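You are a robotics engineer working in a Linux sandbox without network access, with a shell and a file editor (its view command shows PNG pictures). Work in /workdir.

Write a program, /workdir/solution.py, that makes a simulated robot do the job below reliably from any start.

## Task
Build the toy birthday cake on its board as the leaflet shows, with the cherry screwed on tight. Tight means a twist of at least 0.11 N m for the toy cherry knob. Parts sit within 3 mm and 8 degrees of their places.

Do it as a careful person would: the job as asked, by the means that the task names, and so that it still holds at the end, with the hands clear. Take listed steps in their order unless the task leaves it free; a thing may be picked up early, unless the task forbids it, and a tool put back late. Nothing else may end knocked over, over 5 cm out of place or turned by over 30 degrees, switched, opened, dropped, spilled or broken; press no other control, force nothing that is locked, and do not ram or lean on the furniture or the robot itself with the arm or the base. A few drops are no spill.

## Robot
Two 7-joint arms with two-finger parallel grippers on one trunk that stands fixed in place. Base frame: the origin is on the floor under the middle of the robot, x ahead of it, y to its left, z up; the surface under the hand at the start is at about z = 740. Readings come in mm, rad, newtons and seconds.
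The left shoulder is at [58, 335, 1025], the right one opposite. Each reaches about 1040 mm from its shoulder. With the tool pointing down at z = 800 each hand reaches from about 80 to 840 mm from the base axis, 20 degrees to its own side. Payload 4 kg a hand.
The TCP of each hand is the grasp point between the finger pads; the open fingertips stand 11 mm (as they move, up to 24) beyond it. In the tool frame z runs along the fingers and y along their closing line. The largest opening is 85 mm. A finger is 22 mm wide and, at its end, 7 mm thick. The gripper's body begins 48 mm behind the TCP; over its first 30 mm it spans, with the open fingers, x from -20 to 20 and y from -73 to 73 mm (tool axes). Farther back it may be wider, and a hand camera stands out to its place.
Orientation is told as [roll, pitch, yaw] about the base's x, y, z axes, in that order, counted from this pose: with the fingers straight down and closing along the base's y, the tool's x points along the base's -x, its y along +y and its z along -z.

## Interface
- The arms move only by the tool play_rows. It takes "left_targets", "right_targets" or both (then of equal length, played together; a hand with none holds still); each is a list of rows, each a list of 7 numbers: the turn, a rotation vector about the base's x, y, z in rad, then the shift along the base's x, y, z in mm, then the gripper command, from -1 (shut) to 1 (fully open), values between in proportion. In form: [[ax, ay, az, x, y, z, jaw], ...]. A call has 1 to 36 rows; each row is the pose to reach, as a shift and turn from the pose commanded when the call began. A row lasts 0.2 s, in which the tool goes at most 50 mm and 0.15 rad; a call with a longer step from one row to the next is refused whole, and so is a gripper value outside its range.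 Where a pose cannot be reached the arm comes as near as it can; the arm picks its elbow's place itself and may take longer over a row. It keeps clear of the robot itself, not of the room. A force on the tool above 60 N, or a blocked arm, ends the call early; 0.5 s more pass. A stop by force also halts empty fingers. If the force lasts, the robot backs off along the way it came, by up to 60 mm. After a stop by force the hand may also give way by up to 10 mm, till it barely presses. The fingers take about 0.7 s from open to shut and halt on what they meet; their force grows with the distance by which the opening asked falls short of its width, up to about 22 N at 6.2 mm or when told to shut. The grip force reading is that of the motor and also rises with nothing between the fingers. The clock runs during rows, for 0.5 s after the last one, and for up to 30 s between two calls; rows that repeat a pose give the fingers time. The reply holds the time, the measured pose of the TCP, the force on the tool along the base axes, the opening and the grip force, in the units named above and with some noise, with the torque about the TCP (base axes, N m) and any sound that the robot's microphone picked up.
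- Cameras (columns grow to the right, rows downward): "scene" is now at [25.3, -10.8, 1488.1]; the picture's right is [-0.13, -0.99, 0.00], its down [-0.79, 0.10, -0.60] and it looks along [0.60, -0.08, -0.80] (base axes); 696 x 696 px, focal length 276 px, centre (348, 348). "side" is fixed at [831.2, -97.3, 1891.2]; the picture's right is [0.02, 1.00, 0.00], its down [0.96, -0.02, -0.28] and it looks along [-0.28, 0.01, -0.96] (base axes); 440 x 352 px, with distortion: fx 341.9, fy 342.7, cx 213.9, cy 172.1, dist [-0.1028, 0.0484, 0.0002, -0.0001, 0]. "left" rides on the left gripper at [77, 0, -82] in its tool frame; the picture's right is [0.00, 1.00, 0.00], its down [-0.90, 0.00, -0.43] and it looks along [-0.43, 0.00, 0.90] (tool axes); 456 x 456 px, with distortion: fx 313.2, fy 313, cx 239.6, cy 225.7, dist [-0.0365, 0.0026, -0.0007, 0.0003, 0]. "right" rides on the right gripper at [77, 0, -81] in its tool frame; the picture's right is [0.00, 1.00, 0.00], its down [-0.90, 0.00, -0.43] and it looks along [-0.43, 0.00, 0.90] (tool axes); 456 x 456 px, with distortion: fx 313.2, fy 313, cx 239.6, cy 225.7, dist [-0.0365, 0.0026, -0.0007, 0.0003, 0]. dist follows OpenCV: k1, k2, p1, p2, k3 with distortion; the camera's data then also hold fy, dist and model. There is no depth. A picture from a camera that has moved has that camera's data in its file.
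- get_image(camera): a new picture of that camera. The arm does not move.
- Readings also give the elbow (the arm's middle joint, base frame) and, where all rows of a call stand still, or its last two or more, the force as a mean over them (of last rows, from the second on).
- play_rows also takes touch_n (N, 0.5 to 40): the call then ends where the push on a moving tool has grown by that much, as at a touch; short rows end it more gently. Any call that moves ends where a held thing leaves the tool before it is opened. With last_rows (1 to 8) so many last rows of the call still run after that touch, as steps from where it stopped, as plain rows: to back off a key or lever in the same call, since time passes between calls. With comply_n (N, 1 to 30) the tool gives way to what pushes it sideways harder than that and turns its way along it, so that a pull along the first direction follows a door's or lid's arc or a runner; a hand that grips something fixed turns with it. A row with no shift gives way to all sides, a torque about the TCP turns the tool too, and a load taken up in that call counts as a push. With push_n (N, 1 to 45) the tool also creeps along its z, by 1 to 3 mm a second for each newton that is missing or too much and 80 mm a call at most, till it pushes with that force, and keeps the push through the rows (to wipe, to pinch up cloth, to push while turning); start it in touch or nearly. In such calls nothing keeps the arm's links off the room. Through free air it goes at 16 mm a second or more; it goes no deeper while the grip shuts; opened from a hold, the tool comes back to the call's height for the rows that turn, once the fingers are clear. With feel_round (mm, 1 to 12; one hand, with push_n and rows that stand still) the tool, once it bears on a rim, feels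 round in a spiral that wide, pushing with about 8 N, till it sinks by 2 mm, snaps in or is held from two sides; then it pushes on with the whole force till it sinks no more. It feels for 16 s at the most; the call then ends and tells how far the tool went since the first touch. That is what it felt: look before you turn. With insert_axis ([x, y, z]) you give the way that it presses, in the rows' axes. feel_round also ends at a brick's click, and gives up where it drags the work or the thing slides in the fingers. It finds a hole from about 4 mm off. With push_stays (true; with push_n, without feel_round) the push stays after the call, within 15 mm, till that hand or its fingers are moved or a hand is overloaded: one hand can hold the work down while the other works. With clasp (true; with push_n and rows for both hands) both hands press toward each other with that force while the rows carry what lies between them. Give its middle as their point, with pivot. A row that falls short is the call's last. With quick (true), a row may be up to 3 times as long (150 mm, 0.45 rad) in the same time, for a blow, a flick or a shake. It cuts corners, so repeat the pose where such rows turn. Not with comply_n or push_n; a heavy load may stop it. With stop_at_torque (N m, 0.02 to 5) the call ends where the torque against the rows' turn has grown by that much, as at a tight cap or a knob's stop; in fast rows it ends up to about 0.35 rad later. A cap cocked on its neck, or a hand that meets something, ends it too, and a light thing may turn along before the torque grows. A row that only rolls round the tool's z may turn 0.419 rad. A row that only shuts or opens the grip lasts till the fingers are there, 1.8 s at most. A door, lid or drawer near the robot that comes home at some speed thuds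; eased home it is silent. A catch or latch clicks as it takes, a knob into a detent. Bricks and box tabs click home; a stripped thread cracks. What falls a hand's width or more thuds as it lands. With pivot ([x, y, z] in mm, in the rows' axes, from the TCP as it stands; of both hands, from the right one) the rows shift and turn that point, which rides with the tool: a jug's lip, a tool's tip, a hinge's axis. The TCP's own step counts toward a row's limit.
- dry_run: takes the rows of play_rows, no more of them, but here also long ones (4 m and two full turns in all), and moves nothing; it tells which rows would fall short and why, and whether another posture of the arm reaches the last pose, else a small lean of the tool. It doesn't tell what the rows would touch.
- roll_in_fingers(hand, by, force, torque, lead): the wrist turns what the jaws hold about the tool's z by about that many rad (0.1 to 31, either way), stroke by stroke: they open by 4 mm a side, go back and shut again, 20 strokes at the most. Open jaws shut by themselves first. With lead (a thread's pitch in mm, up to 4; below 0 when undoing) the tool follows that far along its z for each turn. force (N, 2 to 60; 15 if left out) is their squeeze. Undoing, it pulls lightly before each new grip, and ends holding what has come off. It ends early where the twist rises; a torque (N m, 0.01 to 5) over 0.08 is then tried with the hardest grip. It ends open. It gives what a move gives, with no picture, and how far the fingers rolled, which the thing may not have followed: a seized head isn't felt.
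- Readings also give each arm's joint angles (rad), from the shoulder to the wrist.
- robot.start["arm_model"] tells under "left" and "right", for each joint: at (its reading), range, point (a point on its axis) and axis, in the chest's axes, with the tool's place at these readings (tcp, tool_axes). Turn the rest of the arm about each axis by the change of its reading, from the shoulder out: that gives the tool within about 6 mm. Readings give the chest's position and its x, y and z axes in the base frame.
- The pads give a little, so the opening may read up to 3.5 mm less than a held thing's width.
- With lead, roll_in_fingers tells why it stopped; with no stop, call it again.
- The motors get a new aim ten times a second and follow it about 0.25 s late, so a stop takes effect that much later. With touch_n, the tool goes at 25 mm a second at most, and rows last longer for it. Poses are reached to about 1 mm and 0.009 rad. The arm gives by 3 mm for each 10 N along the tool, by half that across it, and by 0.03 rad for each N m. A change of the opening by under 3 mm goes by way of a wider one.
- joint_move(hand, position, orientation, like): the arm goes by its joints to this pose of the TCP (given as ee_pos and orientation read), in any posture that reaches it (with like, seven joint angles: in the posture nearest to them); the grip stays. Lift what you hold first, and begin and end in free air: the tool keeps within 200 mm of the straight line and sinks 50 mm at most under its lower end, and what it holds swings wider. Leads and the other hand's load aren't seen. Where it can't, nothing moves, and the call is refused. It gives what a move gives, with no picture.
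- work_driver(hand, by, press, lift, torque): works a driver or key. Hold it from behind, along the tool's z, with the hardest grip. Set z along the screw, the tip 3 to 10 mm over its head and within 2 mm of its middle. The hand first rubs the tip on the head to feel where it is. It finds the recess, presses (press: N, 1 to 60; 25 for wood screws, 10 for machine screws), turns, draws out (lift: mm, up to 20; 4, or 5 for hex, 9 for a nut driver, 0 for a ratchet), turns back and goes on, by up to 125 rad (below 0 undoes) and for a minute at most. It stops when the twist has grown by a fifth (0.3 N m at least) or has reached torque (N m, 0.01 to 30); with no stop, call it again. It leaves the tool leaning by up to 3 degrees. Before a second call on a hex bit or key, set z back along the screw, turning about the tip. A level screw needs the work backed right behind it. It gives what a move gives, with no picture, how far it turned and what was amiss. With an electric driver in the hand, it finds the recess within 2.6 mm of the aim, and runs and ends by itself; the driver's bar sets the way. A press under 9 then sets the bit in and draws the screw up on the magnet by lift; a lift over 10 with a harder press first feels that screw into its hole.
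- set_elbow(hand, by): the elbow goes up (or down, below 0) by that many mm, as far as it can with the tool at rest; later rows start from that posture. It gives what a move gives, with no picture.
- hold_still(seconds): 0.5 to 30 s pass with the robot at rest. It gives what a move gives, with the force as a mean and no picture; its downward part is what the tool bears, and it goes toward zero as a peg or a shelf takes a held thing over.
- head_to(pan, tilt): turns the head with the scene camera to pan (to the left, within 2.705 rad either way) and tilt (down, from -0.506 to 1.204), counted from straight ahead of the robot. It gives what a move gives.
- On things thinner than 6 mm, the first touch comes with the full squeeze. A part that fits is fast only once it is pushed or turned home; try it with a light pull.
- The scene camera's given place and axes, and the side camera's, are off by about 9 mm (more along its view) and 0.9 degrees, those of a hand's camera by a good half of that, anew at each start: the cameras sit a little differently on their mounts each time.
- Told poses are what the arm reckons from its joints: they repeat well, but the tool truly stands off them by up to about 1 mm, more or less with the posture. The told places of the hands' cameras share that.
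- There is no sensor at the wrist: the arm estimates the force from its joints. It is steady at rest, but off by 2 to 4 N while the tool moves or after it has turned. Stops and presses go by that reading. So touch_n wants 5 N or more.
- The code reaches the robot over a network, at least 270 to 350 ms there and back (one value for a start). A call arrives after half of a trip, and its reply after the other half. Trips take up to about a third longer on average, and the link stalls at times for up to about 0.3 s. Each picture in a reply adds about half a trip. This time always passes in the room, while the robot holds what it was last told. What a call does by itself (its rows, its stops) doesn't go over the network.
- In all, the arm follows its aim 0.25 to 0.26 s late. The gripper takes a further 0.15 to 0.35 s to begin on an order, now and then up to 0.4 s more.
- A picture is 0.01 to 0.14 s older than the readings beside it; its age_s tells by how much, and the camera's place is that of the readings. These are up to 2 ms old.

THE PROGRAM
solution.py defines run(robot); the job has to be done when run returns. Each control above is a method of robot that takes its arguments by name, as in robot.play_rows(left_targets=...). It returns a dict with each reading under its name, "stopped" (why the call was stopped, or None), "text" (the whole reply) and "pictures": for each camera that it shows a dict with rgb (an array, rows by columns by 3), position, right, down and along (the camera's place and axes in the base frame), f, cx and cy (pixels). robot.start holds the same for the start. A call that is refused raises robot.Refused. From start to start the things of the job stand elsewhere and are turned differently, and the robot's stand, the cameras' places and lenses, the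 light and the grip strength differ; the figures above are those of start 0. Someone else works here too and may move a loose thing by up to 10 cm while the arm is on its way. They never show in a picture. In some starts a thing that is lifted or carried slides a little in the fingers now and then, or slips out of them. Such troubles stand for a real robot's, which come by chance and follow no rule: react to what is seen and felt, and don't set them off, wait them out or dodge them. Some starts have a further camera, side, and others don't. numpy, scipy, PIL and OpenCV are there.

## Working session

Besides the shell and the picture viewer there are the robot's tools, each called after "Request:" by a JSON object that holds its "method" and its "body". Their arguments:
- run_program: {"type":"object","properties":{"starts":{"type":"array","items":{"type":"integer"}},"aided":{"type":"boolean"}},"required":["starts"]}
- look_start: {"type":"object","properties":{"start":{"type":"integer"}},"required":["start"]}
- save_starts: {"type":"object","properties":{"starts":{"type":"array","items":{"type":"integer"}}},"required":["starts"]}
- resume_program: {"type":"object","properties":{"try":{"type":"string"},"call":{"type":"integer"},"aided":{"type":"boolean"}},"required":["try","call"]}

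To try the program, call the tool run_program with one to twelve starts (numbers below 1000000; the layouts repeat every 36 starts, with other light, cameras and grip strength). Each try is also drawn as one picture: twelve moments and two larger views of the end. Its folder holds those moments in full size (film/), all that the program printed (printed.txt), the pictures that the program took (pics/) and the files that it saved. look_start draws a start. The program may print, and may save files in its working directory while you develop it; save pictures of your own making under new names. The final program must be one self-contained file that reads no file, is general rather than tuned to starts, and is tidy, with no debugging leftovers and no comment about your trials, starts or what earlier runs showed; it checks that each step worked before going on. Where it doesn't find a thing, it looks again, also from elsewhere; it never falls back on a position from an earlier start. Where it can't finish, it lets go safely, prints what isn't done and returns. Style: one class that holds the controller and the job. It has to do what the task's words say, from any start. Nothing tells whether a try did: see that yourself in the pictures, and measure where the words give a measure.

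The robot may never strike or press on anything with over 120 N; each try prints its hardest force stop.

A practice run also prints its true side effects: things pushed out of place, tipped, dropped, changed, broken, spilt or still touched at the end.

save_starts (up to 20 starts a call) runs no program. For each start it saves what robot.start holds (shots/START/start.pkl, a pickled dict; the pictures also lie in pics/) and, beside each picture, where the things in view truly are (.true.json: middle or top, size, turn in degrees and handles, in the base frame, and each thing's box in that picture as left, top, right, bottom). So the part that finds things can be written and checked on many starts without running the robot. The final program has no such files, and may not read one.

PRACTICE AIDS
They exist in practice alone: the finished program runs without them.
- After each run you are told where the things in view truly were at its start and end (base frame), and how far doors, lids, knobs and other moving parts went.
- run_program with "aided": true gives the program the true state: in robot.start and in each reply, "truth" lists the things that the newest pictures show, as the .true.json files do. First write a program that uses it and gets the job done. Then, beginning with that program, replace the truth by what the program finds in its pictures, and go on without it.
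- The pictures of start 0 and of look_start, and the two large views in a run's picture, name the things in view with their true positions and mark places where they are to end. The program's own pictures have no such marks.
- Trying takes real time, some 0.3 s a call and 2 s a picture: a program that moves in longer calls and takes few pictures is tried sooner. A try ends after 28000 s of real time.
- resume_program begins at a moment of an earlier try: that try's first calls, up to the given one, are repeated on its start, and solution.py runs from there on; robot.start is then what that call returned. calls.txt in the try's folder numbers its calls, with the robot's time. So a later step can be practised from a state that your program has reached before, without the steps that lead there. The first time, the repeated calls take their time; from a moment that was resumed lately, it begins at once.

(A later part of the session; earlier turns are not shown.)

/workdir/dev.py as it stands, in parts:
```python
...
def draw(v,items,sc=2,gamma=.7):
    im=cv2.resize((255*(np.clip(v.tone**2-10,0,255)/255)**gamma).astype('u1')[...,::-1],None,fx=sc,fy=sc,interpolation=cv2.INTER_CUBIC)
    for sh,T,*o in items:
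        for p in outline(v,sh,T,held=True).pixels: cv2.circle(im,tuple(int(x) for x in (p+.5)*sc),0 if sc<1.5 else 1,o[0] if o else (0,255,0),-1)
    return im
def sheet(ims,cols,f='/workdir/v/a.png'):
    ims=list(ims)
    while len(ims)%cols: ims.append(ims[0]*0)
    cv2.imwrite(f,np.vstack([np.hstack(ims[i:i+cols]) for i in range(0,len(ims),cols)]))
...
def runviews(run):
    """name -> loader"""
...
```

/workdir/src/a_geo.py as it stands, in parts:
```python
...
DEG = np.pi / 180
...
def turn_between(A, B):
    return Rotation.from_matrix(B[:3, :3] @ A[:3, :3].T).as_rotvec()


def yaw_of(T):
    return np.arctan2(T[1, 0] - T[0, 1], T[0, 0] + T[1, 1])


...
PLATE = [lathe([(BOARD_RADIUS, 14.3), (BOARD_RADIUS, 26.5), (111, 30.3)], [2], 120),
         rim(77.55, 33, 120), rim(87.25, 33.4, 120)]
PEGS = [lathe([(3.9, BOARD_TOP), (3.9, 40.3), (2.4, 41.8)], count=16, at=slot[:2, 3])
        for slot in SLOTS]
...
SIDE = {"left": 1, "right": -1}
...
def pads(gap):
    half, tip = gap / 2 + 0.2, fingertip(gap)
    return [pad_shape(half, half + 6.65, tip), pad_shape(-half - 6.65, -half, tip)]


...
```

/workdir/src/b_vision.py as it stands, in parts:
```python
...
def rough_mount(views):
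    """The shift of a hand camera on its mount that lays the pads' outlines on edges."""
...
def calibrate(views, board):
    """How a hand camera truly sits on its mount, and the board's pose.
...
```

View /workdir/v/a.png

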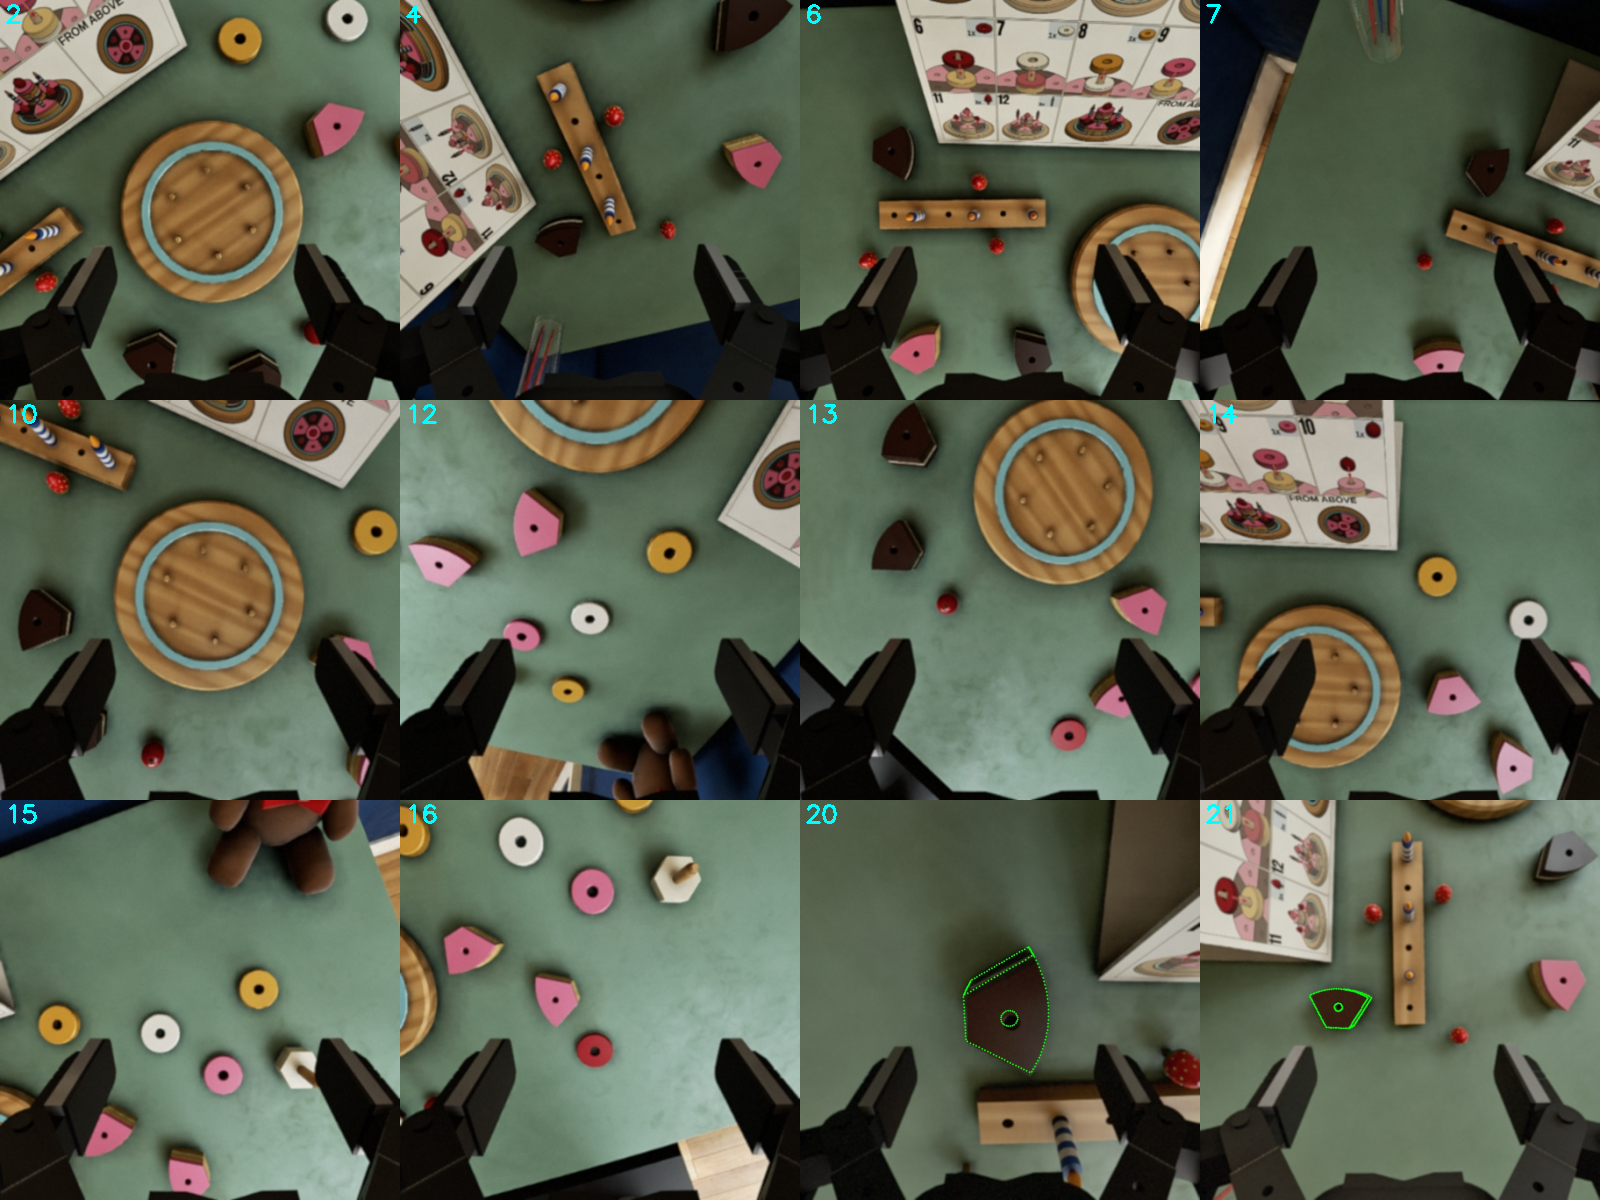

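```bash
cd /workdir; grep -h calibrated runs/02[13]*/log.txt | awk '{printf "%s %.2f %s | ", $2,$3,$0; print ""}' | sed -E 's/calibrated [a-z]+ [0-9.]+//; s/([0-9]+\.[0-9])[0-9]+ \[/\1 [/' | paste - - | cut -c1-170; cat > t.py <<'EOF'
from dev import *
import resource
get,st=runviews('023_start18')
for h in SIDE: print(h,st[0]['fix'][h][:3,3],turn_between(np.eye(4),st[0]['fix'][h])/DEG)
vs=[get(k) for k in (2,1,3)]
print(resource.getrusage(0).ru_maxrss//1000); print(rough_mount(vs)[:3,3]); print(resource.getrusage(0).ru_maxrss//1000)
c=calibrate(vs,st[0]['board']); print(c.support,c.fix[:3,3],turn_between(np.eye(4),c.fix)/DEG,c.board[:3,3],yaw_of(c.board)/DEG)
sheet([draw(v,[(PLATE+PEGS,c.board),(pads(v.gap),v.tool)],1.4) for v in vs],3)
EOF
OMP_NUM_THREADS=1 python3 t.py
```

```text
left 0.75  [620.1 -49.5 740. ] 30.5 [-3.6  4.9 10.2] | 	right 0.74  [619.5 -49.9 740.2] 30.2 [ 1.9 -4.3  3.1] | 
left 0.74  [619.4 -51.2 740.7] 30.0 [-0.3 -2.2 -7.7] | 	right 0.74  [619.9 -49.8 740. ] 30.1 [-1.8 -1.3  1.1] | 
left 0.73  [621.1 -50.2 740. ] 30.2 [ 2.5  0.7 -8.9] | 	right 0.77  [619.9 -49.9 739.9] 29.8 [-1.9  3.6  5.8] | 
left 0.70  [619.9 -50.1 740.1] 30.2 [1.8 1.1 8.9] | 	right 0.79  [620.8 -51.1 739.9] 29.7 [ 5.4 -4.1  7.5] | 
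left 0.75  [620.  -50.2 740.3] 30.1 [ 4.6 -8.7  4. ] | 	right 0.76  [619.8 -50.3 739.7] 29.9 [-4.5 -0.  17. ] | 
left 0.79  [619.5 -98.4 739.6] 30.2 [2.  3.4 2.3] | 	right 0.67  [620.6 -99.3 739.8] 30.2 [ 1.4  2.1 -6.5] | 
left 0.71  [619.7  50.2 740.1] 30.2 [-1.   2.3  2.2] | 	right 0.78  [619.8  50.1 740. ] 29.7 [-3.1 -6.2  9.7] | 
left 0.74  [ 619.4 -100.6  740. ] 30.1 [-3.9  2.5 -8.6] | 	right 0.67  [ 620.2 -100.1  740.1] 29.8 [-4.9 -3.3  0. ] | 
left 0.71  [619.9 -49.8 740.6] 30.0 [ -2.9  -4.8 -11.3] | 	right 0.77  [620.6 -50.4 740.9] 29.8 [-2.5 -0.3 -0.1] | 
left 0.63  [ 620.5 -101.7  739.7] 31.7 [ -1.    1.6 -16. ] | 	right 0.69  [ 620.  -100.8  740.2] 30.1 [-3.2  6.1  2.7] | 
left 0.73  [619.2 -50.3 740.3] 30.1 [-0.3 -0.6 16.6] | 	right 0.73  [619.8 -49.7 739.7] 30.0 [ 4.7 -1.7 11.5] | 
left 0.66  [669.6   0.4 740.1] 30.1 [-2.2 -1.5  1.1] | 	left 0.80  [619.7 -49.2 739.7] 30.1 [ 9.2 -2.5  2.3] | 
right 0.73  [619.6 -49.4 739.9] 29.9 [ 6.6 -0.4  6.2] | 	left 0.65  [669.8 -49.7 739.6] 30.0 [ 3.7 -2.7 -0.6] | 
right 0.69  [669.4 -49.8 739.7] 30.1 [-4.7  1.   2.5] | 	left 0.72  [620.6 -49.7 739.9] 30.2 [ 4.9 -4.7 -2.5] | 
right 0.78  [619.8 -49.9 740.1] 29.8 [ 1.4 -2.5 11.7] | 	left 0.73  [620.  -49.6 740.4] 30.3 [ 3.5  4.9 -1. ] | 
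right 0.70  [620.  -49.  740.1] 30.1 [ 6.9 -1.6  6.4] | 	left 0.73  [670.1 -50.  740.9] 30.4 [ 1.2 -0.8  0.1] | 
right 0.74  [670.  -49.9 739.9] 30.2 [2.5 5.7 1.8] | 	left 0.57  [ 619.8 -100.5  738.8] 30.1 [ 2.9 -2.9  3.9] | 
right 0.78  [ 618.9 -101.2  740.3] 29.6 [ 2.6 -2.5  1.5] | 	left 0.76  [618.6 149.6 739.6] 30.2 [-4.4 -2.3 -0.6] | 
left 0.74  [ 620.8 -148.5  740. ] 30.1 [ 5.6 -5.3 -1.6] | 	
left [ -0.99   1.59 -16.02] [ 0.05  0.99 -0.67]
right [-3.15  6.12  2.72] [ 0.32  0.44 -0.06]
181
[  1.9   0.1 -11.8]
547
0.6262266857004097 [ -1.08   1.53 -15.95] [ 0.05  1.01 -0.71] [ 620.5  -101.75  739.64] 31.728517276956907
```

View /workdir/v/a.png

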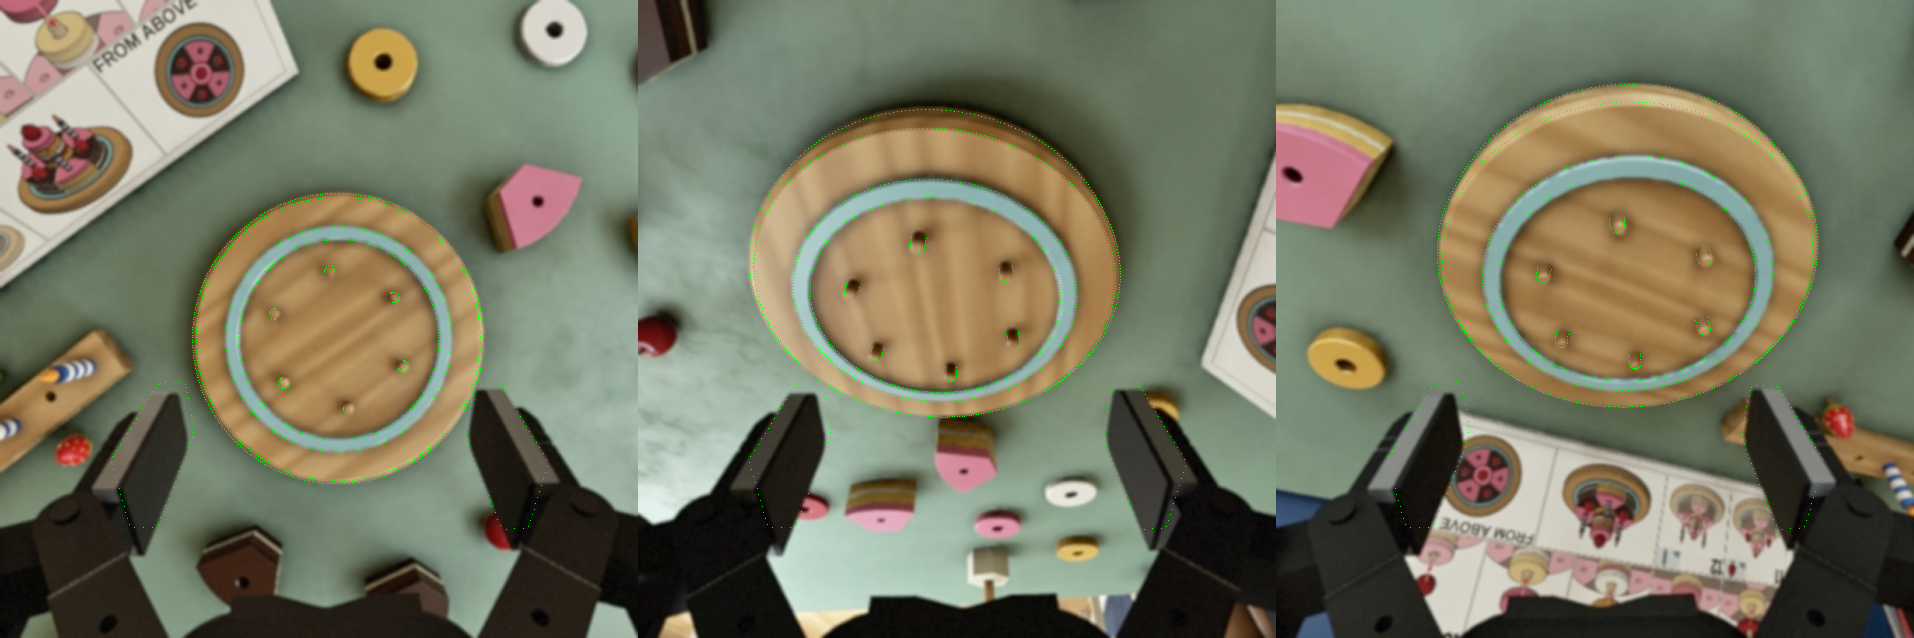

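```bash
cd /workdir && ls && wc -l src/*.py dbg.py && cat src/a_geo.py
```

```text
ba.py
ba2.py
ba3.py
ba4.py
base.py
build.sh
calls.sh
cs.py
dbg.py
dev.py
drops.off
e1.py
ed.py
ev.sh
exp1.py
exp2.py
exp3.py
exphead.py
geo.py
grid.py
m.py
mont.py
old
pics
pinstat.py
refine.py
resume.txt
runs
shots
snags.py
solution.py
src
start0
stats.py
summ.py
t.py
t1.py
t2.py
t3.py
tcal.py
tdet.py
tflip.py
tplan.py
v
  344 src/a_geo.py
  502 src/b_vision.py
  129 src/c_plan.py
  729 src/d_job.py
   68 dbg.py
 1772 total
"""Builds the toy birthday cake on its board, in the leaflet's order.

Lengths are in mm and angles in rad. A pose is a 4 x 4 matrix in the base frame. A part's own
frame has its origin at the foot of its axis (of its hole, for a slice) and its z upward.
"""
from itertools import product
from operator import itemgetter
from types import SimpleNamespace as Record

import cv2
import numpy as np
from numpy.linalg import inv, norm
from scipy import ndimage
from scipy.optimize import linear_sum_assignment
from scipy.spatial import cKDTree
from scipy.spatial.transform import Rotation
from scipy.special import expit

DEG = np.pi / 180
UP = np.array([0.0, 0.0, 1.0])
first = itemgetter(0)


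# ---------------------------------------------------------------- poses

def unit(v):
    return v / np.maximum(norm(v, axis=-1, keepdims=True), 1e-12)


def wrap(angle, period=2 * np.pi):
    return (angle + period / 2) % period - period / 2


def pose(shift=(0, 0, 0), turn=(0, 0, 0)):
    T = np.eye(4)
    T[:3, :3] = cv2.Rodrigues(np.array(turn, float))[0]
    T[:3, 3] = shift
    return T


def spin(yaw, shift=(0, 0, 0)):
    return pose(shift, (0, 0, yaw))


def nudged(T, shift=(0, 0, 0), turn=(0, 0, 0), about=None):
    """T turned about a point (its origin if none is given) and shifted, in base axes."""
    about = T[:3, 3] if about is None else about
    return pose(about + shift, turn) @ pose(-about) @ T


def raised(T, height):
    return nudged(T, height * UP)


def apply(T, points):
    return np.asarray(points) @ T[:3, :3].T + T[:3, 3]


def turn_between(A, B):
    return Rotation.from_matrix(B[:3, :3] @ A[:3, :3].T).as_rotvec()


def yaw_of(T):
    return np.arctan2(T[1, 0] - T[0, 1], T[0, 0] + T[1, 1])


def lean_of(T):
    return np.arccos(np.clip(T[2, 2], -1, 1))


def apart(A, B):
    """The level distance between two poses."""
    return norm(A[:2, 3] - B[:2, 3])


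# ---------------------------------------------------------------- shapes

def circle(radius, z, count=32, at=(0, 0)):
    a = np.arange(count) * 2 * np.pi / count
    return np.c_[at[0] + radius * np.cos(a), at[1] + radius * np.sin(a), np.full(count, z)]


def solid(rings, creases=()):
    """A convex body through a stack of rings, with points along its edges.

    The rings named in creases show as edges even inside the silhouette.
    """
    def flat(*arrays):
        return np.concatenate([a.reshape(-1, 3) for a in arrays])

    corners = np.array(rings, float)
    following = np.roll(corners, -1, 1)
    sides = unit(np.cross(following[1:] - corners[:-1], corners[1:] - following[:-1]))
    lid = np.broadcast_to(unit(np.cross(corners[0], following[0]).sum(0)), corners[:1].shape)
    faces = np.concatenate([-lid if len(sides) else lid, sides, lid])
    crease = np.zeros(corners.shape[:2], bool)
    crease[list(creases)] = True
    first = flat(corners, corners[:-1])
    along = flat(following, corners[1:]) - first
    counts = np.maximum(1, np.round(norm(along, axis=1) / 2)).astype(int)
    edge = np.repeat(np.arange(len(first)), counts)
    share = (np.arange(len(edge)) - (np.cumsum(counts) - counts)[edge] + 0.5) / counts[edge]
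    normals = flat(sides, -UP, UP)
    return Record(
        corners=flat(corners), points=first[edge] + share[:, None] * along[edge],
        steps=(along / counts[:, None])[edge], normals=normals, opaque=len(sides) > 0,
        offsets=(normals * flat(corners[:-1], corners[0, 0], corners[-1, 0])).sum(1),
        faces=np.stack([flat(faces[:-1], sides), flat(faces[1:], np.roll(sides, 1, 1))])[:, edge],
        crease=np.r_[crease.ravel(), np.zeros(sides.size // 3, bool)][edge])


def lathe(profile, creases=(), count=32, at=(0, 0)):
    return solid([circle(radius, z, count, at) for radius, z in profile], creases)


def rim(radius, z, count=24):
    """A circle on an upper face, such as the mouth of a hole."""
    return lathe([(radius, z)], [0], count)


PEG_CIRCLE = 53.0
BOARD_TOP = 30.0
BOARD_RADIUS = 115.0
TIER, STRIPE = 36.0, 14.3
PIN = 14.0
STUD_TOP = 106.0
THREAD, PITCH = 6.8, 1.2
TIGHT = 0.11
RACK_FLOOR, RACK_TOP = 6.0, 22.0
SLOTS = [spin(k * 60 * DEG) @ pose((PEG_CIRCLE, 0, BOARD_TOP)) for k in range(6)]


def slice_shape(T):
    arc = np.linspace(-29.4, 29.4, 13) * DEG
    plan = np.r_[[[26.6, 14.4], [26.6, -14.4]], 76.3 * np.c_[np.cos(arc), np.sin(arc)]]
    rings = [apply(T, np.c_[plan - [PEG_CIRCLE, 0], np.full(len(plan), z)]) for z in (0, TIER)]
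    mouths = circle(5, TIER, 24), circle(5, 0, 24)[::-1]
    return [solid(rings, [0, 1])] + [solid([apply(T, mouth)], [0]) for mouth in mouths]


def disc_shape(height):
    return [lathe([(27, 0), (28, 1), (28, height - 1.5), (26.5, height)], count=60), rim(8, height)]


def pad_shape(inner, outer, tip):
    return solid([[[-w, inner, z], [w, inner, z], [w, outer, z], [-w, outer, z]]
                  for w, z in ((11, tip - 34), (11, tip - 4.6), (9.65, tip - 1.35), (6.4, tip))])


CORE = [solid([apply(spin(30 * DEG), circle(28.9, z, 6)) for z in (0, TIER)], [1]),
        lathe([(7, TIER), (7, 92), (5, 94)], count=24),
        lathe([(4, 94), (4, 104.7), (2.7, STUD_TOP)], count=20)]
CHERRY = [lathe([(10, 0), (13.1, 5), (14.9, 12), (13.6, 19), (9.9, 24), (6, 25)], count=40),
          lathe([(1.3, 25), (1.3, 32)], count=8)]
BERRY = [lathe([(9.3, PIN), (11, 15.2), (11.1, 21), (10.8, 25.5), (9.9, 29.2), (7.4, 36.2), (1.9, 41.9)]),
         lathe([(2.4, 0.8), (3.9, 2.2), (3.9, PIN)], count=16)]
CANDLE = [lathe([(6.5, PIN), (6.5, 56)], count=24),
          lathe([(2, 56), (4.5, 61.6), (0.5, 74.5)], count=16)]
PLATE = [lathe([(BOARD_RADIUS, 14.3), (BOARD_RADIUS, 26.5), (111, 30.3)], [2], 120),
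         rim(77.55, 33, 120), rim(87.25, 33.4, 120)]
PEGS = [lathe([(3.9, BOARD_TOP), (3.9, 40.3), (2.4, 41.8)], count=16, at=slot[:2, 3])
        for slot in SLOTS]


def kind(shape, colour, grips, step, entry, rests=(), most_tilt=61):
    """What is known of a sort of part.

    step: the turn after which it is alike again (0 if round); entry: how far it slides home;
    rests: the poses in which it can lie on the table, besides upright.
    """
    corners = np.concatenate([s.corners for s in shape])
    rests = [np.eye(4)] + [raised(T, -apply(T, corners)[:, 2].min()) for T in rests]
    return Record(shape=shape, colour=colour, grips=grips, step=step * DEG, entry=entry, rests=rests,
                  most_tilt=most_tilt * DEG, cloud=cloud_of(shape), height=corners[:, 2].max(),
                  radius=norm(corners[:, :2], axis=1).max(),
                  middle=np.array([0, 0, np.mean(shape[0].corners[[0, -1], 2])]))


def grip(width, height, cost=0.0, line=None, places=True):
    """A way to hold a part.

    line: for flat sides, a pose in the part whose x is the closing line; height: of the fingertips,
    over that pose or the part's foot; places: whether the part can be set into the cake so.
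    """
    return Record(width=width, height=height, cost=cost, places=places, flat=line is not None,
                  frame=np.eye(4) if line is None else line)


def fallen(degrees):
    return pose(turn=(0, degrees * DEG, 0))


def cloud_of(shape, spacing=5.0):
    """Points spread over a shape, for telling how near the hand comes to it."""
    points = np.concatenate([s.corners for s in shape] + [s.points for s in shape] + [np.zeros((1, 3))])
    return points[np.unique(np.round(points / spacing), axis=0, return_index=True)[1]]


BOARD_CLOUD = cloud_of(PLATE + PEGS + [rim(100, BOARD_TOP), rim(BOARD_RADIUS, 5)])
SLICE = slice_shape(np.eye(4))
TURNED_OVER = pose(TIER * UP, (np.pi, 0, 0))
SLICE_GRIPS = [grip(50, 14, 0, pose((-1.55, 0, 0))), grip(50, 21, 0.5, pose((-1.55, 0, 0))),
               grip(65, 12, 1.5, spin(120 * DEG, (-2.8, -9.35, 0)), False),
               grip(65, 12, 1.5, spin(60 * DEG, (-2.8, 9.35, 0)), False),
               grip(TIER, -12, 1, pose((0, 0, TIER / 2), (0, np.pi / 2, 0)), False)]
SLICE_RESTS = [pose(turn=(-side * 90 * DEG, 0, 0)) @ spin(-side * 30 * DEG) for side in (1, -1)]
SLICE_RESTS += [fallen(90), fallen(-90), fallen(180)]
# Let go at this lean, the cherry rocks upright by itself.
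TIPPED = pose(3.5 * UP, (0, 20 * DEG, 0))
KINDS = {
    "chocolate slice": kind(SLICE, "brown", SLICE_GRIPS, 360, 12, SLICE_RESTS),
    "pink slice": kind(SLICE, "pink", SLICE_GRIPS, 360, TIER, SLICE_RESTS),
    "core": kind(CORE, "white", [grip(14, 62)], 60, TIER, [fallen(90)]),
    "sponge disc": kind(disc_shape(14), "yellow", [grip(56, 3), grip(56, 6, 0.5)], 0, 70),
    "jam disc": kind(disc_shape(9), "red", [grip(56, 1.5)], 0, 56),
    "cream disc": kind(disc_shape(9), "white", [grip(56, 1.5)], 0, 47),
    "icing disc": kind(disc_shape(12), "pink", [grip(56, 2)], 0, 24),
    "cherry": kind(CHERRY, "red", [grip(30, 3)], 0, 8, [fallen(110)], most_tilt=1),
    "berry": kind(BERRY, "red", [grip(22, 16)], 0, PIN, [fallen(100)]),
    "candle": kind(CANDLE, "blue", [grip(13, 32), grip(13, 42, 0.5)], 0, PIN, [fallen(90)]),
}


# ---------------------------------------------------------------- the arms and hands

SIDE = {"left": 1, "right": -1}
DOWNWARD = np.diag([-1.0, 1.0, -1.0, 1.0])
UPPER_ARM, FOREARM, WRIST_TO_TCP = 420.8, 314.3, 309.5
REACH = 727.0
WORK_X, WORK_Y = (240, 1000), 700
FULL_GAP = 85.2
ROUND_PART, LET_GO, SQUEEZE = 14.0, 9.0, 13.0
# Offsets across and along the closing line at which a part that snags is tried in turn.
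FEELING = [(0, 0), (1.3, 0), (-1.3, 0), (0, 1.3), (0, -1.3), (2.8, 0), (-2.8, 0), (4.4, 0), (-4.4, 0)]
MOUNT = pose((77, 0, -81.8), (0, -0.4447, 0)) @ spin(90 * DEG)


def tool_pose(position, yaw, tilt=0.0):
    """The tool pointing down, then leant about its closing line (above 0: the camera sinks)."""
    return spin(yaw, position) @ pose(turn=(0, -tilt, 0)) @ DOWNWARD


PARKED = {hand: tool_pose((330, 450 * side, 1050), np.pi) for hand, side in SIDE.items()}
# The views of the left half of the table: x and y looked at, the tool's yaw and tilt, the distance.
SCAN = [(730, 300, 70, 5, 400), (480, 100, 130, -15, 400), (750, 170, 180, -25, 410),
        (740, 430, 200, -25, 410), (480, 380, 200, -10, 410)]


def viewpoint(target, distance, yaw, tilt):
    """The tool pose at which its camera looks at the target from that far."""
    T = tool_pose((0, 0, 0), yaw, tilt)
    return nudged(T, target - apply(T @ MOUNT, (0, 0, distance)))


def wrist_of(hand, T):
    """From the shoulder to the wrist."""
    return T[:3, 3] - WRIST_TO_TCP * T[:3, 2] - (60, 330 * SIDE[hand], 1025)


def bearing(hand, point):
    return np.arctan2(point[1] - 330 * SIDE[hand], point[0] - 60)


def posture(hand, T):
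    """The joint angles, nearly, that give this tool pose with the elbow straight up."""
    wrist = wrist_of(hand, T)
    length, swing = norm(wrist), np.arctan2(wrist[1], wrist[0])
    bend = (length ** 2 - UPPER_ARM ** 2 - FOREARM ** 2) / (2 * UPPER_ARM * FOREARM)
    elbow = np.arccos(np.clip(bend, -1, 1))
    lift = np.arccos(wrist[2] / length) - np.arctan2(FOREARM * np.sin(elbow),
                                                     UPPER_ARM + FOREARM * np.cos(elbow))
    M = pose(turn=(0, -lift - elbow, 0)) @ spin(-swing) @ T
    side = SIDE[hand]
    return np.array([-side * swing, lift, 0, elbow, side * np.arctan2(M[1, 2], M[0, 2]),
                     lean_of(M), side * np.arctan2(-M[2, 1], M[2, 0])])


def strain(hand, T):
    """0 for an easy pose, rising toward the arm's limits, and infinite beyond them."""
    q = posture(hand, T)
    used = np.array([(norm(wrist_of(hand, T)) - REACH) / 40, (q[3] - 2.4) / 0.2,
                     (abs(q[4]) - 1.5) / 0.5, (0.25 - q[5]) / 0.25, (q[5] - 1.95) / 0.2,
                     (abs(q[6]) - 2.9) / 0.3]) + 1
    return np.inf if used.max() > 1 else float((np.maximum(used, 0) ** 2).sum())


def within_reach(hand, T):
    """T, drawn level toward the shoulder as far as the arm's length asks."""
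    wrist = wrist_of(hand, T)
    excess = norm(wrist[:2]) - np.sqrt(max(REACH ** 2 - wrist[2] ** 2, 0)) + 0.01
    return nudged(T, -max(excess, 0) * unit(wrist * (1, 1, 0)))


def fingertip(gap):
    """How far the fingertips stand beyond the TCP at this opening."""
    return np.interp(gap, (0, 21, 42, 53, 64, 75, FULL_GAP), (24.4, 24.4, 22.5, 20.7, 18.3, 15.1, 11.35))


def pads(gap):
    half, tip = gap / 2 + 0.2, fingertip(gap)
    return [pad_shape(half, half + 6.65, tip), pad_shape(-half - 6.65, -half, tip)]


def hand_boxes(gap):
    """Boxes round the hand's y > 0 half, from the pad back to the wrist and the cameras."""
    y, tip = gap / 2, fingertip(gap)
    return np.array([
        [(-11, y, tip - 38), (11, y + 7, tip)],
        [(-8, y + 6, tip - 32), (8, y + 16, tip - 5)],
        [(-20, y + 1, tip - 42), (20, y + 24, tip - 29)],
        [(-20, min(y, 25), tip - 62), (20, min(y + 45, 75), tip - 40)],
        [(-20, 0, -100), (20, 75, -48)],
        [(-45, 0, -330), (45, 45, -78)],
        [(20, 0, -125), (100, 24, -66)],
        [(20, 0, -210), (85, 50, -135)]], float)


def finger_shapes(gap):
    """The corners of what a hand camera sees of its own hand."""
    boxes = hand_boxes(gap)[:5]
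    boxes[2:, :, 0] *= np.array([0.7, 0.85, 1])[:, None]
    boxes[4, 1, 2] -= 7
    return [Record(corners=np.array(list(product(*box.T))) * (1, side, 1))
            for box in boxes for side in (1, -1)]


def hand_clearance(T, gap, points):
    """The least distance from the hand to the points; below 0 where one is inside it."""
    local = apply(inv(T), points)
    local[:, 1] = abs(local[:, 1])
    local = local[(local[:, 0] > -70) & (local[:, 0] < 125) & (local[:, 1] < 100) & (local[:, 2] < 50)]
    if not len(local):
        return 25.0
    boxes = hand_boxes(gap)
    beyond = np.maximum(boxes[:, None, 0] - local, local - boxes[:, None, 1])
    return min(25.0, (norm(np.maximum(beyond, 0), axis=2) + np.minimum(beyond.max(2), 0)).min())


def hand_bottom(T, gap):
    """The height of the hand's lowest point behind the fingers."""
    corners = [c for low, high in hand_boxes(gap)[2:] for c in product(*zip(low, high))]
    return apply(T, np.r_[corners, np.multiply(corners, (1, -1, 1))])[:, 2].min()
```

```bash
cd /workdir && sed -n 1,330p src/b_vision.py
```

```text
# ---------------------------------------------------------------- pictures

def view_of(picture, gap=None):
    """A picture with its camera and its edges. gap: the opening of the hand that carries it."""
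    told = pose(picture["position"])
    axes = np.array([picture["right"], picture["down"], picture["along"]]).T
    told[:3, :3] = Rotation.from_matrix(axes).as_matrix()
    rgb = np.asarray(picture["rgb"], np.float32)
    view = Record(
        told=told, camera=told, tool=told @ inv(MOUNT), gap=gap, size=np.array(rgb.shape[1::-1]),
        focal=np.array([picture["f"], picture.get("fy", picture["f"])]),
        centre=np.array([picture["cx"], picture["cy"]]), lens=picture.get("dist", [0] * 5),
        rgb=cv2.GaussianBlur(rgb, (0, 0), 0.8), tone=cv2.GaussianBlur(np.sqrt(rgb + 10), (0, 0), 0.7),
        hand=np.zeros(rgb.shape[:2], bool))
    down, right = np.gradient(view.tone, axis=(0, 1))
    slopes = np.array([norm(np.float32(np.cos(a)) * right + np.float32(np.sin(a)) * down, axis=2)
                       for a in np.arange(8) * np.pi / 8])
    view.faint = 0.08 + 2 * float(np.median(slopes[0]))
    along = np.maximum(slopes - np.roll(slopes, 4, 0), 0) / (slopes + 2 * view.faint)
    view.edges = ndimage.gaussian_filter(along, (0, 1, 1))
    return view


def mount(view, fix):
    """Sets a hand camera's view right by how that camera truly sits."""
    view.camera = view.told @ fix
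    view.hand = grown(silhouette(view, finger_shapes(view.gap), view.tool), 3)
    return view


def project(view, points):
    local = (np.asarray(points) - view.camera[:3, 3]) @ view.camera[:3, :3]
    x, y = (local[..., k] / np.maximum(local[..., 2], 1) for k in (0, 1))
    k1, k2, p1, p2, k3 = view.lens
    r = np.minimum(x * x + y * y, 3)
    gain = 1 + r * (k1 + r * (k2 + r * k3)) + 2 * (p1 * y + p2 * x) * (r < 3)
    return np.stack([x * gain + p2 * r, y * gain + p1 * r], -1) * view.focal + view.centre


def at_height(view, pixel, z):
    """Where the ray through a pixel meets a level plane."""
    flat = (np.asarray(pixel) - view.centre) / view.focal
    ray = view.camera[:3, :3] @ np.r_[flat * (1 - view.lens[0] * (flat @ flat)), 1]
    return view.camera[:3, 3] + ray * (z - view.camera[2, 3]) / min(ray[2], -1e-3)


def scale_at(view, point):
    """Pixels to the mm at a point."""
    return view.focal[0] / max((point - view.camera[:3, 3]) @ view.camera[:3, 2], 1)


def in_frame(view, pixels):
    return ((pixels > 2) & (pixels < view.size - 3)).all(-1)


def read(image, pixels):
    at = np.clip(np.round(pixels), 0, np.array(image.shape[1::-1]) - 1).astype(int)
    return image[at[..., 1], at[..., 0]]


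def in_sight(view, pixels):
    return in_frame(view, pixels) & ~read(view.hand, pixels)


def grown(mask, pixels):
    disc = cv2.getStructuringElement(cv2.MORPH_ELLIPSE, (2 * pixels + 1,) * 2)
    return cv2.dilate(mask.astype(np.uint8), disc) > 0


def silhouette(view, shape, T):
    mask = np.zeros(view.hand.shape, np.uint8)
    for body in shape:
        pixels = np.clip(np.round(project(view, apply(T, body.corners))), -9000, 9000)
        cv2.fillConvexPoly(mask, cv2.convexHull(pixels.astype(np.int32)), 1)
    return mask > 0


def covered_by(view, things):
    return np.any([silhouette(view, shape, T) for shape, T in things], 0)


def hidden(body, points, eye):
    """Which points a convex body hides from the eye, all in the body's frame."""
    middle = body.corners.mean(0)
    near = np.flatnonzero(norm(np.cross(unit(points - eye), middle - eye), axis=1)
                          < norm(body.corners - middle, axis=1).max() * body.opaque)
    start = points[near] @ body.normals.T - body.offsets + 0.15
    end = eye @ body.normals.T - body.offsets + 0.15
    cut = start / np.where(abs(start - end) < 1e-9, 1e-9, start - end)
    enters = np.where(start > 0, np.where(end >= 0, 2, cut), 0).max(1)
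    leaves = np.where((end > 0) & (start <= 0), cut, 1).min(1)
    return np.isin(np.arange(len(points)), near[enters < leaves])


def outline(view, shape, T, others=(), held=False):
    """The edges of a shape that show in a view. others: the (shape, pose) pairs that may hide it."""
    eye = apply(inv(T), view.camera[:3, 3])
    points, steps = [], []
    for body in shape:
        facing = (body.faces * (eye - body.points)).sum(2) > 0
        shown = np.flatnonzero((facing[0] != facing[1]) | (body.crease & facing[0]))
        for other in shape:
            if other is not body and other.opaque:
                shown = shown[~hidden(other, body.points[shown], eye)]
        points.append(apply(T, body.points[shown]))
        steps.append(body.steps[shown] @ T[:3, :3].T)
    points, steps = np.concatenate(points), np.concatenate(steps)
    pixels = project(view, points)
    run = project(view, points + steps) - pixels
    lengths = norm(run, axis=1)
    shown = in_frame(view, pixels) if held else in_sight(view, pixels)
    for other, place in others:
        back = inv(place)
        for body in other:
            shown[shown] = ~hidden(body, apply(back, points[shown]), apply(back, view.camera[:3, 3]))
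    return Record(points=points[shown], pixels=pixels[shown], lengths=lengths[shown],
                  normals=unit(run[shown])[:, ::-1] * (1, -1),
                  share=lengths[shown].sum() / max(lengths.sum(), 1e-9))


def lattice(reaches, step):
    axes = [np.arange(-(reach // step), reach // step + 1) * step for reach in reaches]
    return np.stack(np.meshgrid(*axes, indexing="ij"), -1).reshape(-1, len(axes))


def thinned(line, most):
    """Some points of an outline, with the directions of their edges and their shares of its length."""
    some = slice(None, None, 1 + len(line.points) // most)
    normals, lengths = line.normals[some], line.lengths[some]
    ways = np.round(np.arctan2(normals[:, 1], normals[:, 0]) * 8 / np.pi).astype(int) % 8
    return line.points[some], ways, lengths / max(lengths.sum(), 1)


def slide(view, line, shifts):
    """For each shift, how well it lays an outline on the picture's edges."""
    points, ways, shares = thinned(line, 130)
    at = np.clip(project(view, points + shifts[:, None]) + 0.5, 0, view.size - 1).astype(int)
    return view.edges[ways, at[..., 1], at[..., 0]] @ shares


def slid(view, shape, T, reach, others=()):
    """(how well, pose): a pose shifted level, by up to reach, to where it suits the edges best."""
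    shifts = lattice((reach, reach, 0), 2 / scale_at(view, T[:3, 3]))
    fits = slide(view, outline(view, shape, T, others), shifts)
    return fits.max(), nudged(T, shifts[fits.argmax()])


def match(view, line, reach):
    """Adds to an outline how far the nearest edge lies from each point and how plain it is."""
    across = np.arange(-reach - 0.5, reach + 0.6, 0.5)
    spots = (line.pixels[:, None] + line.normals[:, None] * across[:, None]).astype(np.float32)
    beside = (line.normals[:, None, ::-1] * (1, -1)).astype(np.float32)
    tones = sum(cv2.remap(view.tone, spots + k * beside, None, cv2.INTER_CUBIC,
                          borderMode=cv2.BORDER_REPLICATE) for k in (-1, 0, 1)) / 3
    slope = norm(tones[:, 2:] - tones[:, :-2], axis=2)
    before, here, after, across = slope[:, :-2], slope[:, 1:-1], slope[:, 2:], across[2:-2]
    peaks = np.where((here >= before) & (here > after), here, 0)
    best = np.arange(len(spots)), (np.sqrt(peaks) * np.exp(-2 * (across / reach) ** 2)).argmax(1)
    bend = np.minimum(before[best] - 2 * here[best] + after[best], -1e-6)
    line.misses = across[best[1]] + np.clip((before[best] - after[best]) / bend / 4, -0.25, 0.25)
    line.plain = peaks[best] ** 2 / (peaks[best] ** 2 + view.faint ** 2)
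    line.weights = line.plain * np.minimum(line.lengths / 3, 1) / (1 + (4 * line.misses / reach) ** 2)
    moved = project(view, line.points[:, None] + 0.01 * np.eye(3)) - line.pixels[:, None]
    line.pull = (moved * line.normals[:, None]).sum(2) / 0.01
    return line


def levers(line, frame):
    """How each matched point answers to the six small moves along and about a frame's axes."""
    arms = line.points - frame[:3, 3]
    return np.c_[line.pull @ frame[:3, :3], np.cross(arms, line.pull) @ frame[:3, :3]]


def doubts(x, y, z, roll, pitch, yaw):
    """How far, in mm and degrees, a fit may be expected to move a pose."""
    return np.array([x, y, z, roll * DEG, pitch * DEG, yaw * DEG]) + 1e-5


def fit(views, shape, T, doubt, others=(), reaches=(5, 4, 3, 2, 2), grip=None):
    """Moves a pose onto the pictures' edges. The doubt counts in base axes, or in a grip's frame.

    Gives the pose, the views that show it with their weights, the largest share of its outline
    that one of them shows, and the share of the outline that lies on edges.
    """
    total = np.zeros(6)
    for reach in reaches:
        lines = [(view, outline(view, shape, T, others, held=grip is not None)) for view in views]
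        lines = [(view, match(view, line, reach)) for view, line in lines if len(line.points) >= 10]
        if not lines:
            return Record(pose=T, views=[], seen=0.0, support=0.0)
        frame = pose(T[:3, 3]) if grip is None else grip
        J = np.concatenate([levers(line, frame) for _, line in lines])
        weights, misses = np.concatenate([(line.weights, line.misses) for _, line in lines], 1)
        step = np.linalg.solve(J.T * weights @ J + np.diag(doubt ** -2),
                               J.T @ (weights * misses) - total / doubt ** 2)
        total += step
        T = frame @ pose(step[:3], step[3:]) @ inv(frame) @ T
    found = Record(pose=T, views=[], weights=[], seen=max(line.share for _, line in lines))
    supports = []
    for view, line in lines:
        scale = scale_at(view, T[:3, 3])
        left = (line.misses - levers(line, frame) @ step) / (0.7 + 0.3 * scale)
        supports.append(np.average(line.plain * np.exp(-left ** 4), weights=line.lengths))
        found.views.append(view)
        found.weights.append(line.share ** 2 * scale * abs(unit(T[:3, 3] - view.camera[:3, 3])[2]))
    found.support = float(np.average(supports, weights=found.weights))
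    return found


def turned_to(views, board, marks):
    """The board's pose, turned so that the marks on it lie on edges."""
    return max((board @ spin(yaw) for yaw in np.arange(-30, 30) * DEG), key=lambda T: sum(
        slide(view, outline(view, marks, T), np.zeros((1, 3)))[0] for view in views))


def rough_mount(views):
    """The shift of a hand camera on its mount that lays the pads' outlines on edges."""
    fix = np.eye(4)
    for reaches, step in (((18, 18, 28), 1.4), ((2, 2, 3), 0.5)):
        shifts, fits = lattice(reaches, step), 0
        for view in views:
            view.camera = view.told @ fix
            line = outline(view, pads(view.gap), view.tool, held=True)
            fits = fits + slide(view, line, -shifts @ view.told[:3, :3].T)
        fix = fix @ pose(shifts[fits.argmax()])
    return fix


def calibrate(views, board):
    """How a hand camera truly sits on its mount, and the board's pose.

    The views show the board and the open fingers, the first of them from straight above.
    """
    fix = rough_mount(views)
    mount(views[0], fix)
    for reach, heights in ((50, (0,)), (8, range(-12, 13, 2))):
        _, board = max((slid(views[0], PLATE, raised(board, z), reach) for z in heights), key=first)
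    loose = doubts(2, 2, 2, 1, 1, 1)
    shape = PLATE
    for turn in range(7):
        if turn == 3:
            shape, board = PLATE + PEGS, turned_to(views, board, PEGS)
        stiffness, push = np.diag(np.r_[doubts(5, 5, 5, 0, 0, 2), 2 * loose] ** -2), np.zeros(12)
        for view in views:
            mount(view, fix)
            for form, T, own, grip in ((shape, board, slid(view, PLATE, board, 10 - turn)[1], None),
                                       (pads(view.gap), view.tool, view.tool, view.tool)):
                own = fit([view], form, own, loose, reaches=(4, 3, 2, 2), grip=grip).pose
                line = match(view, outline(view, form, own, held=grip is not None), 2)
                offsets = line.pixels - project(view, apply(T @ inv(own), line.points))
                J = np.c_[levers(line, board) * (grip is None), -levers(line, view.camera)]
                stiffness += J.T * line.weights @ J
                push += J.T @ (line.weights * (line.misses + (offsets * line.normals).sum(1)))
        step = np.linalg.solve(stiffness, push)
        board, fix = board @ pose(step[:3], step[3:6]), fix @ pose(step[6:9], step[9:])
    support = min(fit([mount(view, fix)], PLATE, board, doubts(0, 0, 0, 0, 0, 0), reaches=(2,)).support
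                  for view in views)
    return Record(fix=fix, board=board, support=support)


# ---------------------------------------------------------------- colours

def tints(rgb):
    """Red and blue against green, as logarithms."""
    logs = np.log(rgb + 8)
    return logs[..., ::2] - logs[..., 1:2]


def table_tint(views, board):
    """The table's tint as one camera sees it."""
    spots = board[:3, 3] + lattice((250, 400, 0), 10) - (100, 0, 0)
    spots = spots[norm(spots - board[:3, 3], axis=1) > BOARD_RADIUS + 25]
    pixels = [project(view, spots) for view in views]
    return np.median(np.concatenate([tints(read(view.rgb, at[in_sight(view, at)]))
                                     for view, at in zip(views, pixels)]), 0)


def paint(view, table):
    """Tells of each pixel how far it has each colour, judged by the table's tint and brightness."""
    redder, bluer = np.moveaxis(tints(view.rgb) - table, 2, 0)
    blown = view.rgb[..., :2].min(2) > 247
    plain = (redder < 0.11) & (redder > -0.25) & (abs(bluer) < 0.3) & ~blown & ~view.hand
    light, weight = np.log(view.rgb + 8), plain.astype(np.float32) + 1e-3
    light -= (cv2.GaussianBlur(light * weight[..., None], (0, 0), 18)
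              / cv2.GaussianBlur(weight, (0, 0), 18)[..., None])
    balanced = view.rgb * np.exp(0.3 * (table[0] - table[1]) * np.array([-1, 0, 1]))
    red, _, blue = np.moveaxis(balanced - balanced[..., 1:2], 2, 0) / (balanced.max(2) + 4)
    hue, depth = np.arctan2(blue, red) / DEG, np.hypot(blue, red)
    dark = light[..., 0] < -0.05
    reddish = (hue > -14) & (hue < 70) & (depth > np.where(dark, 0.68, 0.13))
    pinkness = expit((hue - 6.5) / 2.5 - np.maximum(depth - 0.58, 0) / 0.04)
    colours = {
        "red": reddish * (1 - pinkness),
        "pink": reddish * pinkness,
        "blue": (blue > 0.04) & (blue - red > 0.14),
        "yellow": (hue > -125) & (hue < -35) & (depth > 0.2) & ~plain,
        "white": ((redder > 0.08) | blown) & (light[..., 1] > 0.03) & (depth < 0.3),
        "brown": ((redder > 0.11) & dark) | (light[..., 1] < -1.2)}
    colours["table"] = plain & (sum(colours.values()) == 0)
    view.colours = {name: mask * ~view.hand for name, mask in colours.items()}
    return view


# ---------------------------------------------------------------- finding parts

DOUBTFUL, SURE, CERTAIN = 0.3, 0.5, 0.75
FIXED = doubts(0, 0, 0, 0, 0, 0)


def middle_of(kind, T):
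    return apply(T, kind.middle)


def colour_of(view, kind, upright):
    """How far each pixel has a part's colour. A pink slice is yellow below its icing."""
    sponge = kind is KINDS["pink slice"] and not upright
    return view.colours[kind.colour] + float(sponge) * view.colours["yellow"]


def sighting(views, kind, T, doubt, others=(), reaches=(4, 3, 2, 2)):
    """A part's fit, with the belief (0 to 1) that its edges and colours give in it."""
    views = [view for view in views if in_frame(view, project(view, middle_of(kind, T)))]
    found = fit(views, kind.shape, T, doubt, others, reaches)
    found.kind, shares = kind, []
    found.belief = found.likeness = found.empty = 0.0
    for view in found.views:
        scale, table = scale_at(view, T[:3, 3]), view.colours["table"]
        inside = silhouette(view, kind.shape[:1], found.pose)
        around = grown(inside, int(2 + 4 * scale)) & ~grown(inside, int(1 + 2 * scale))
```

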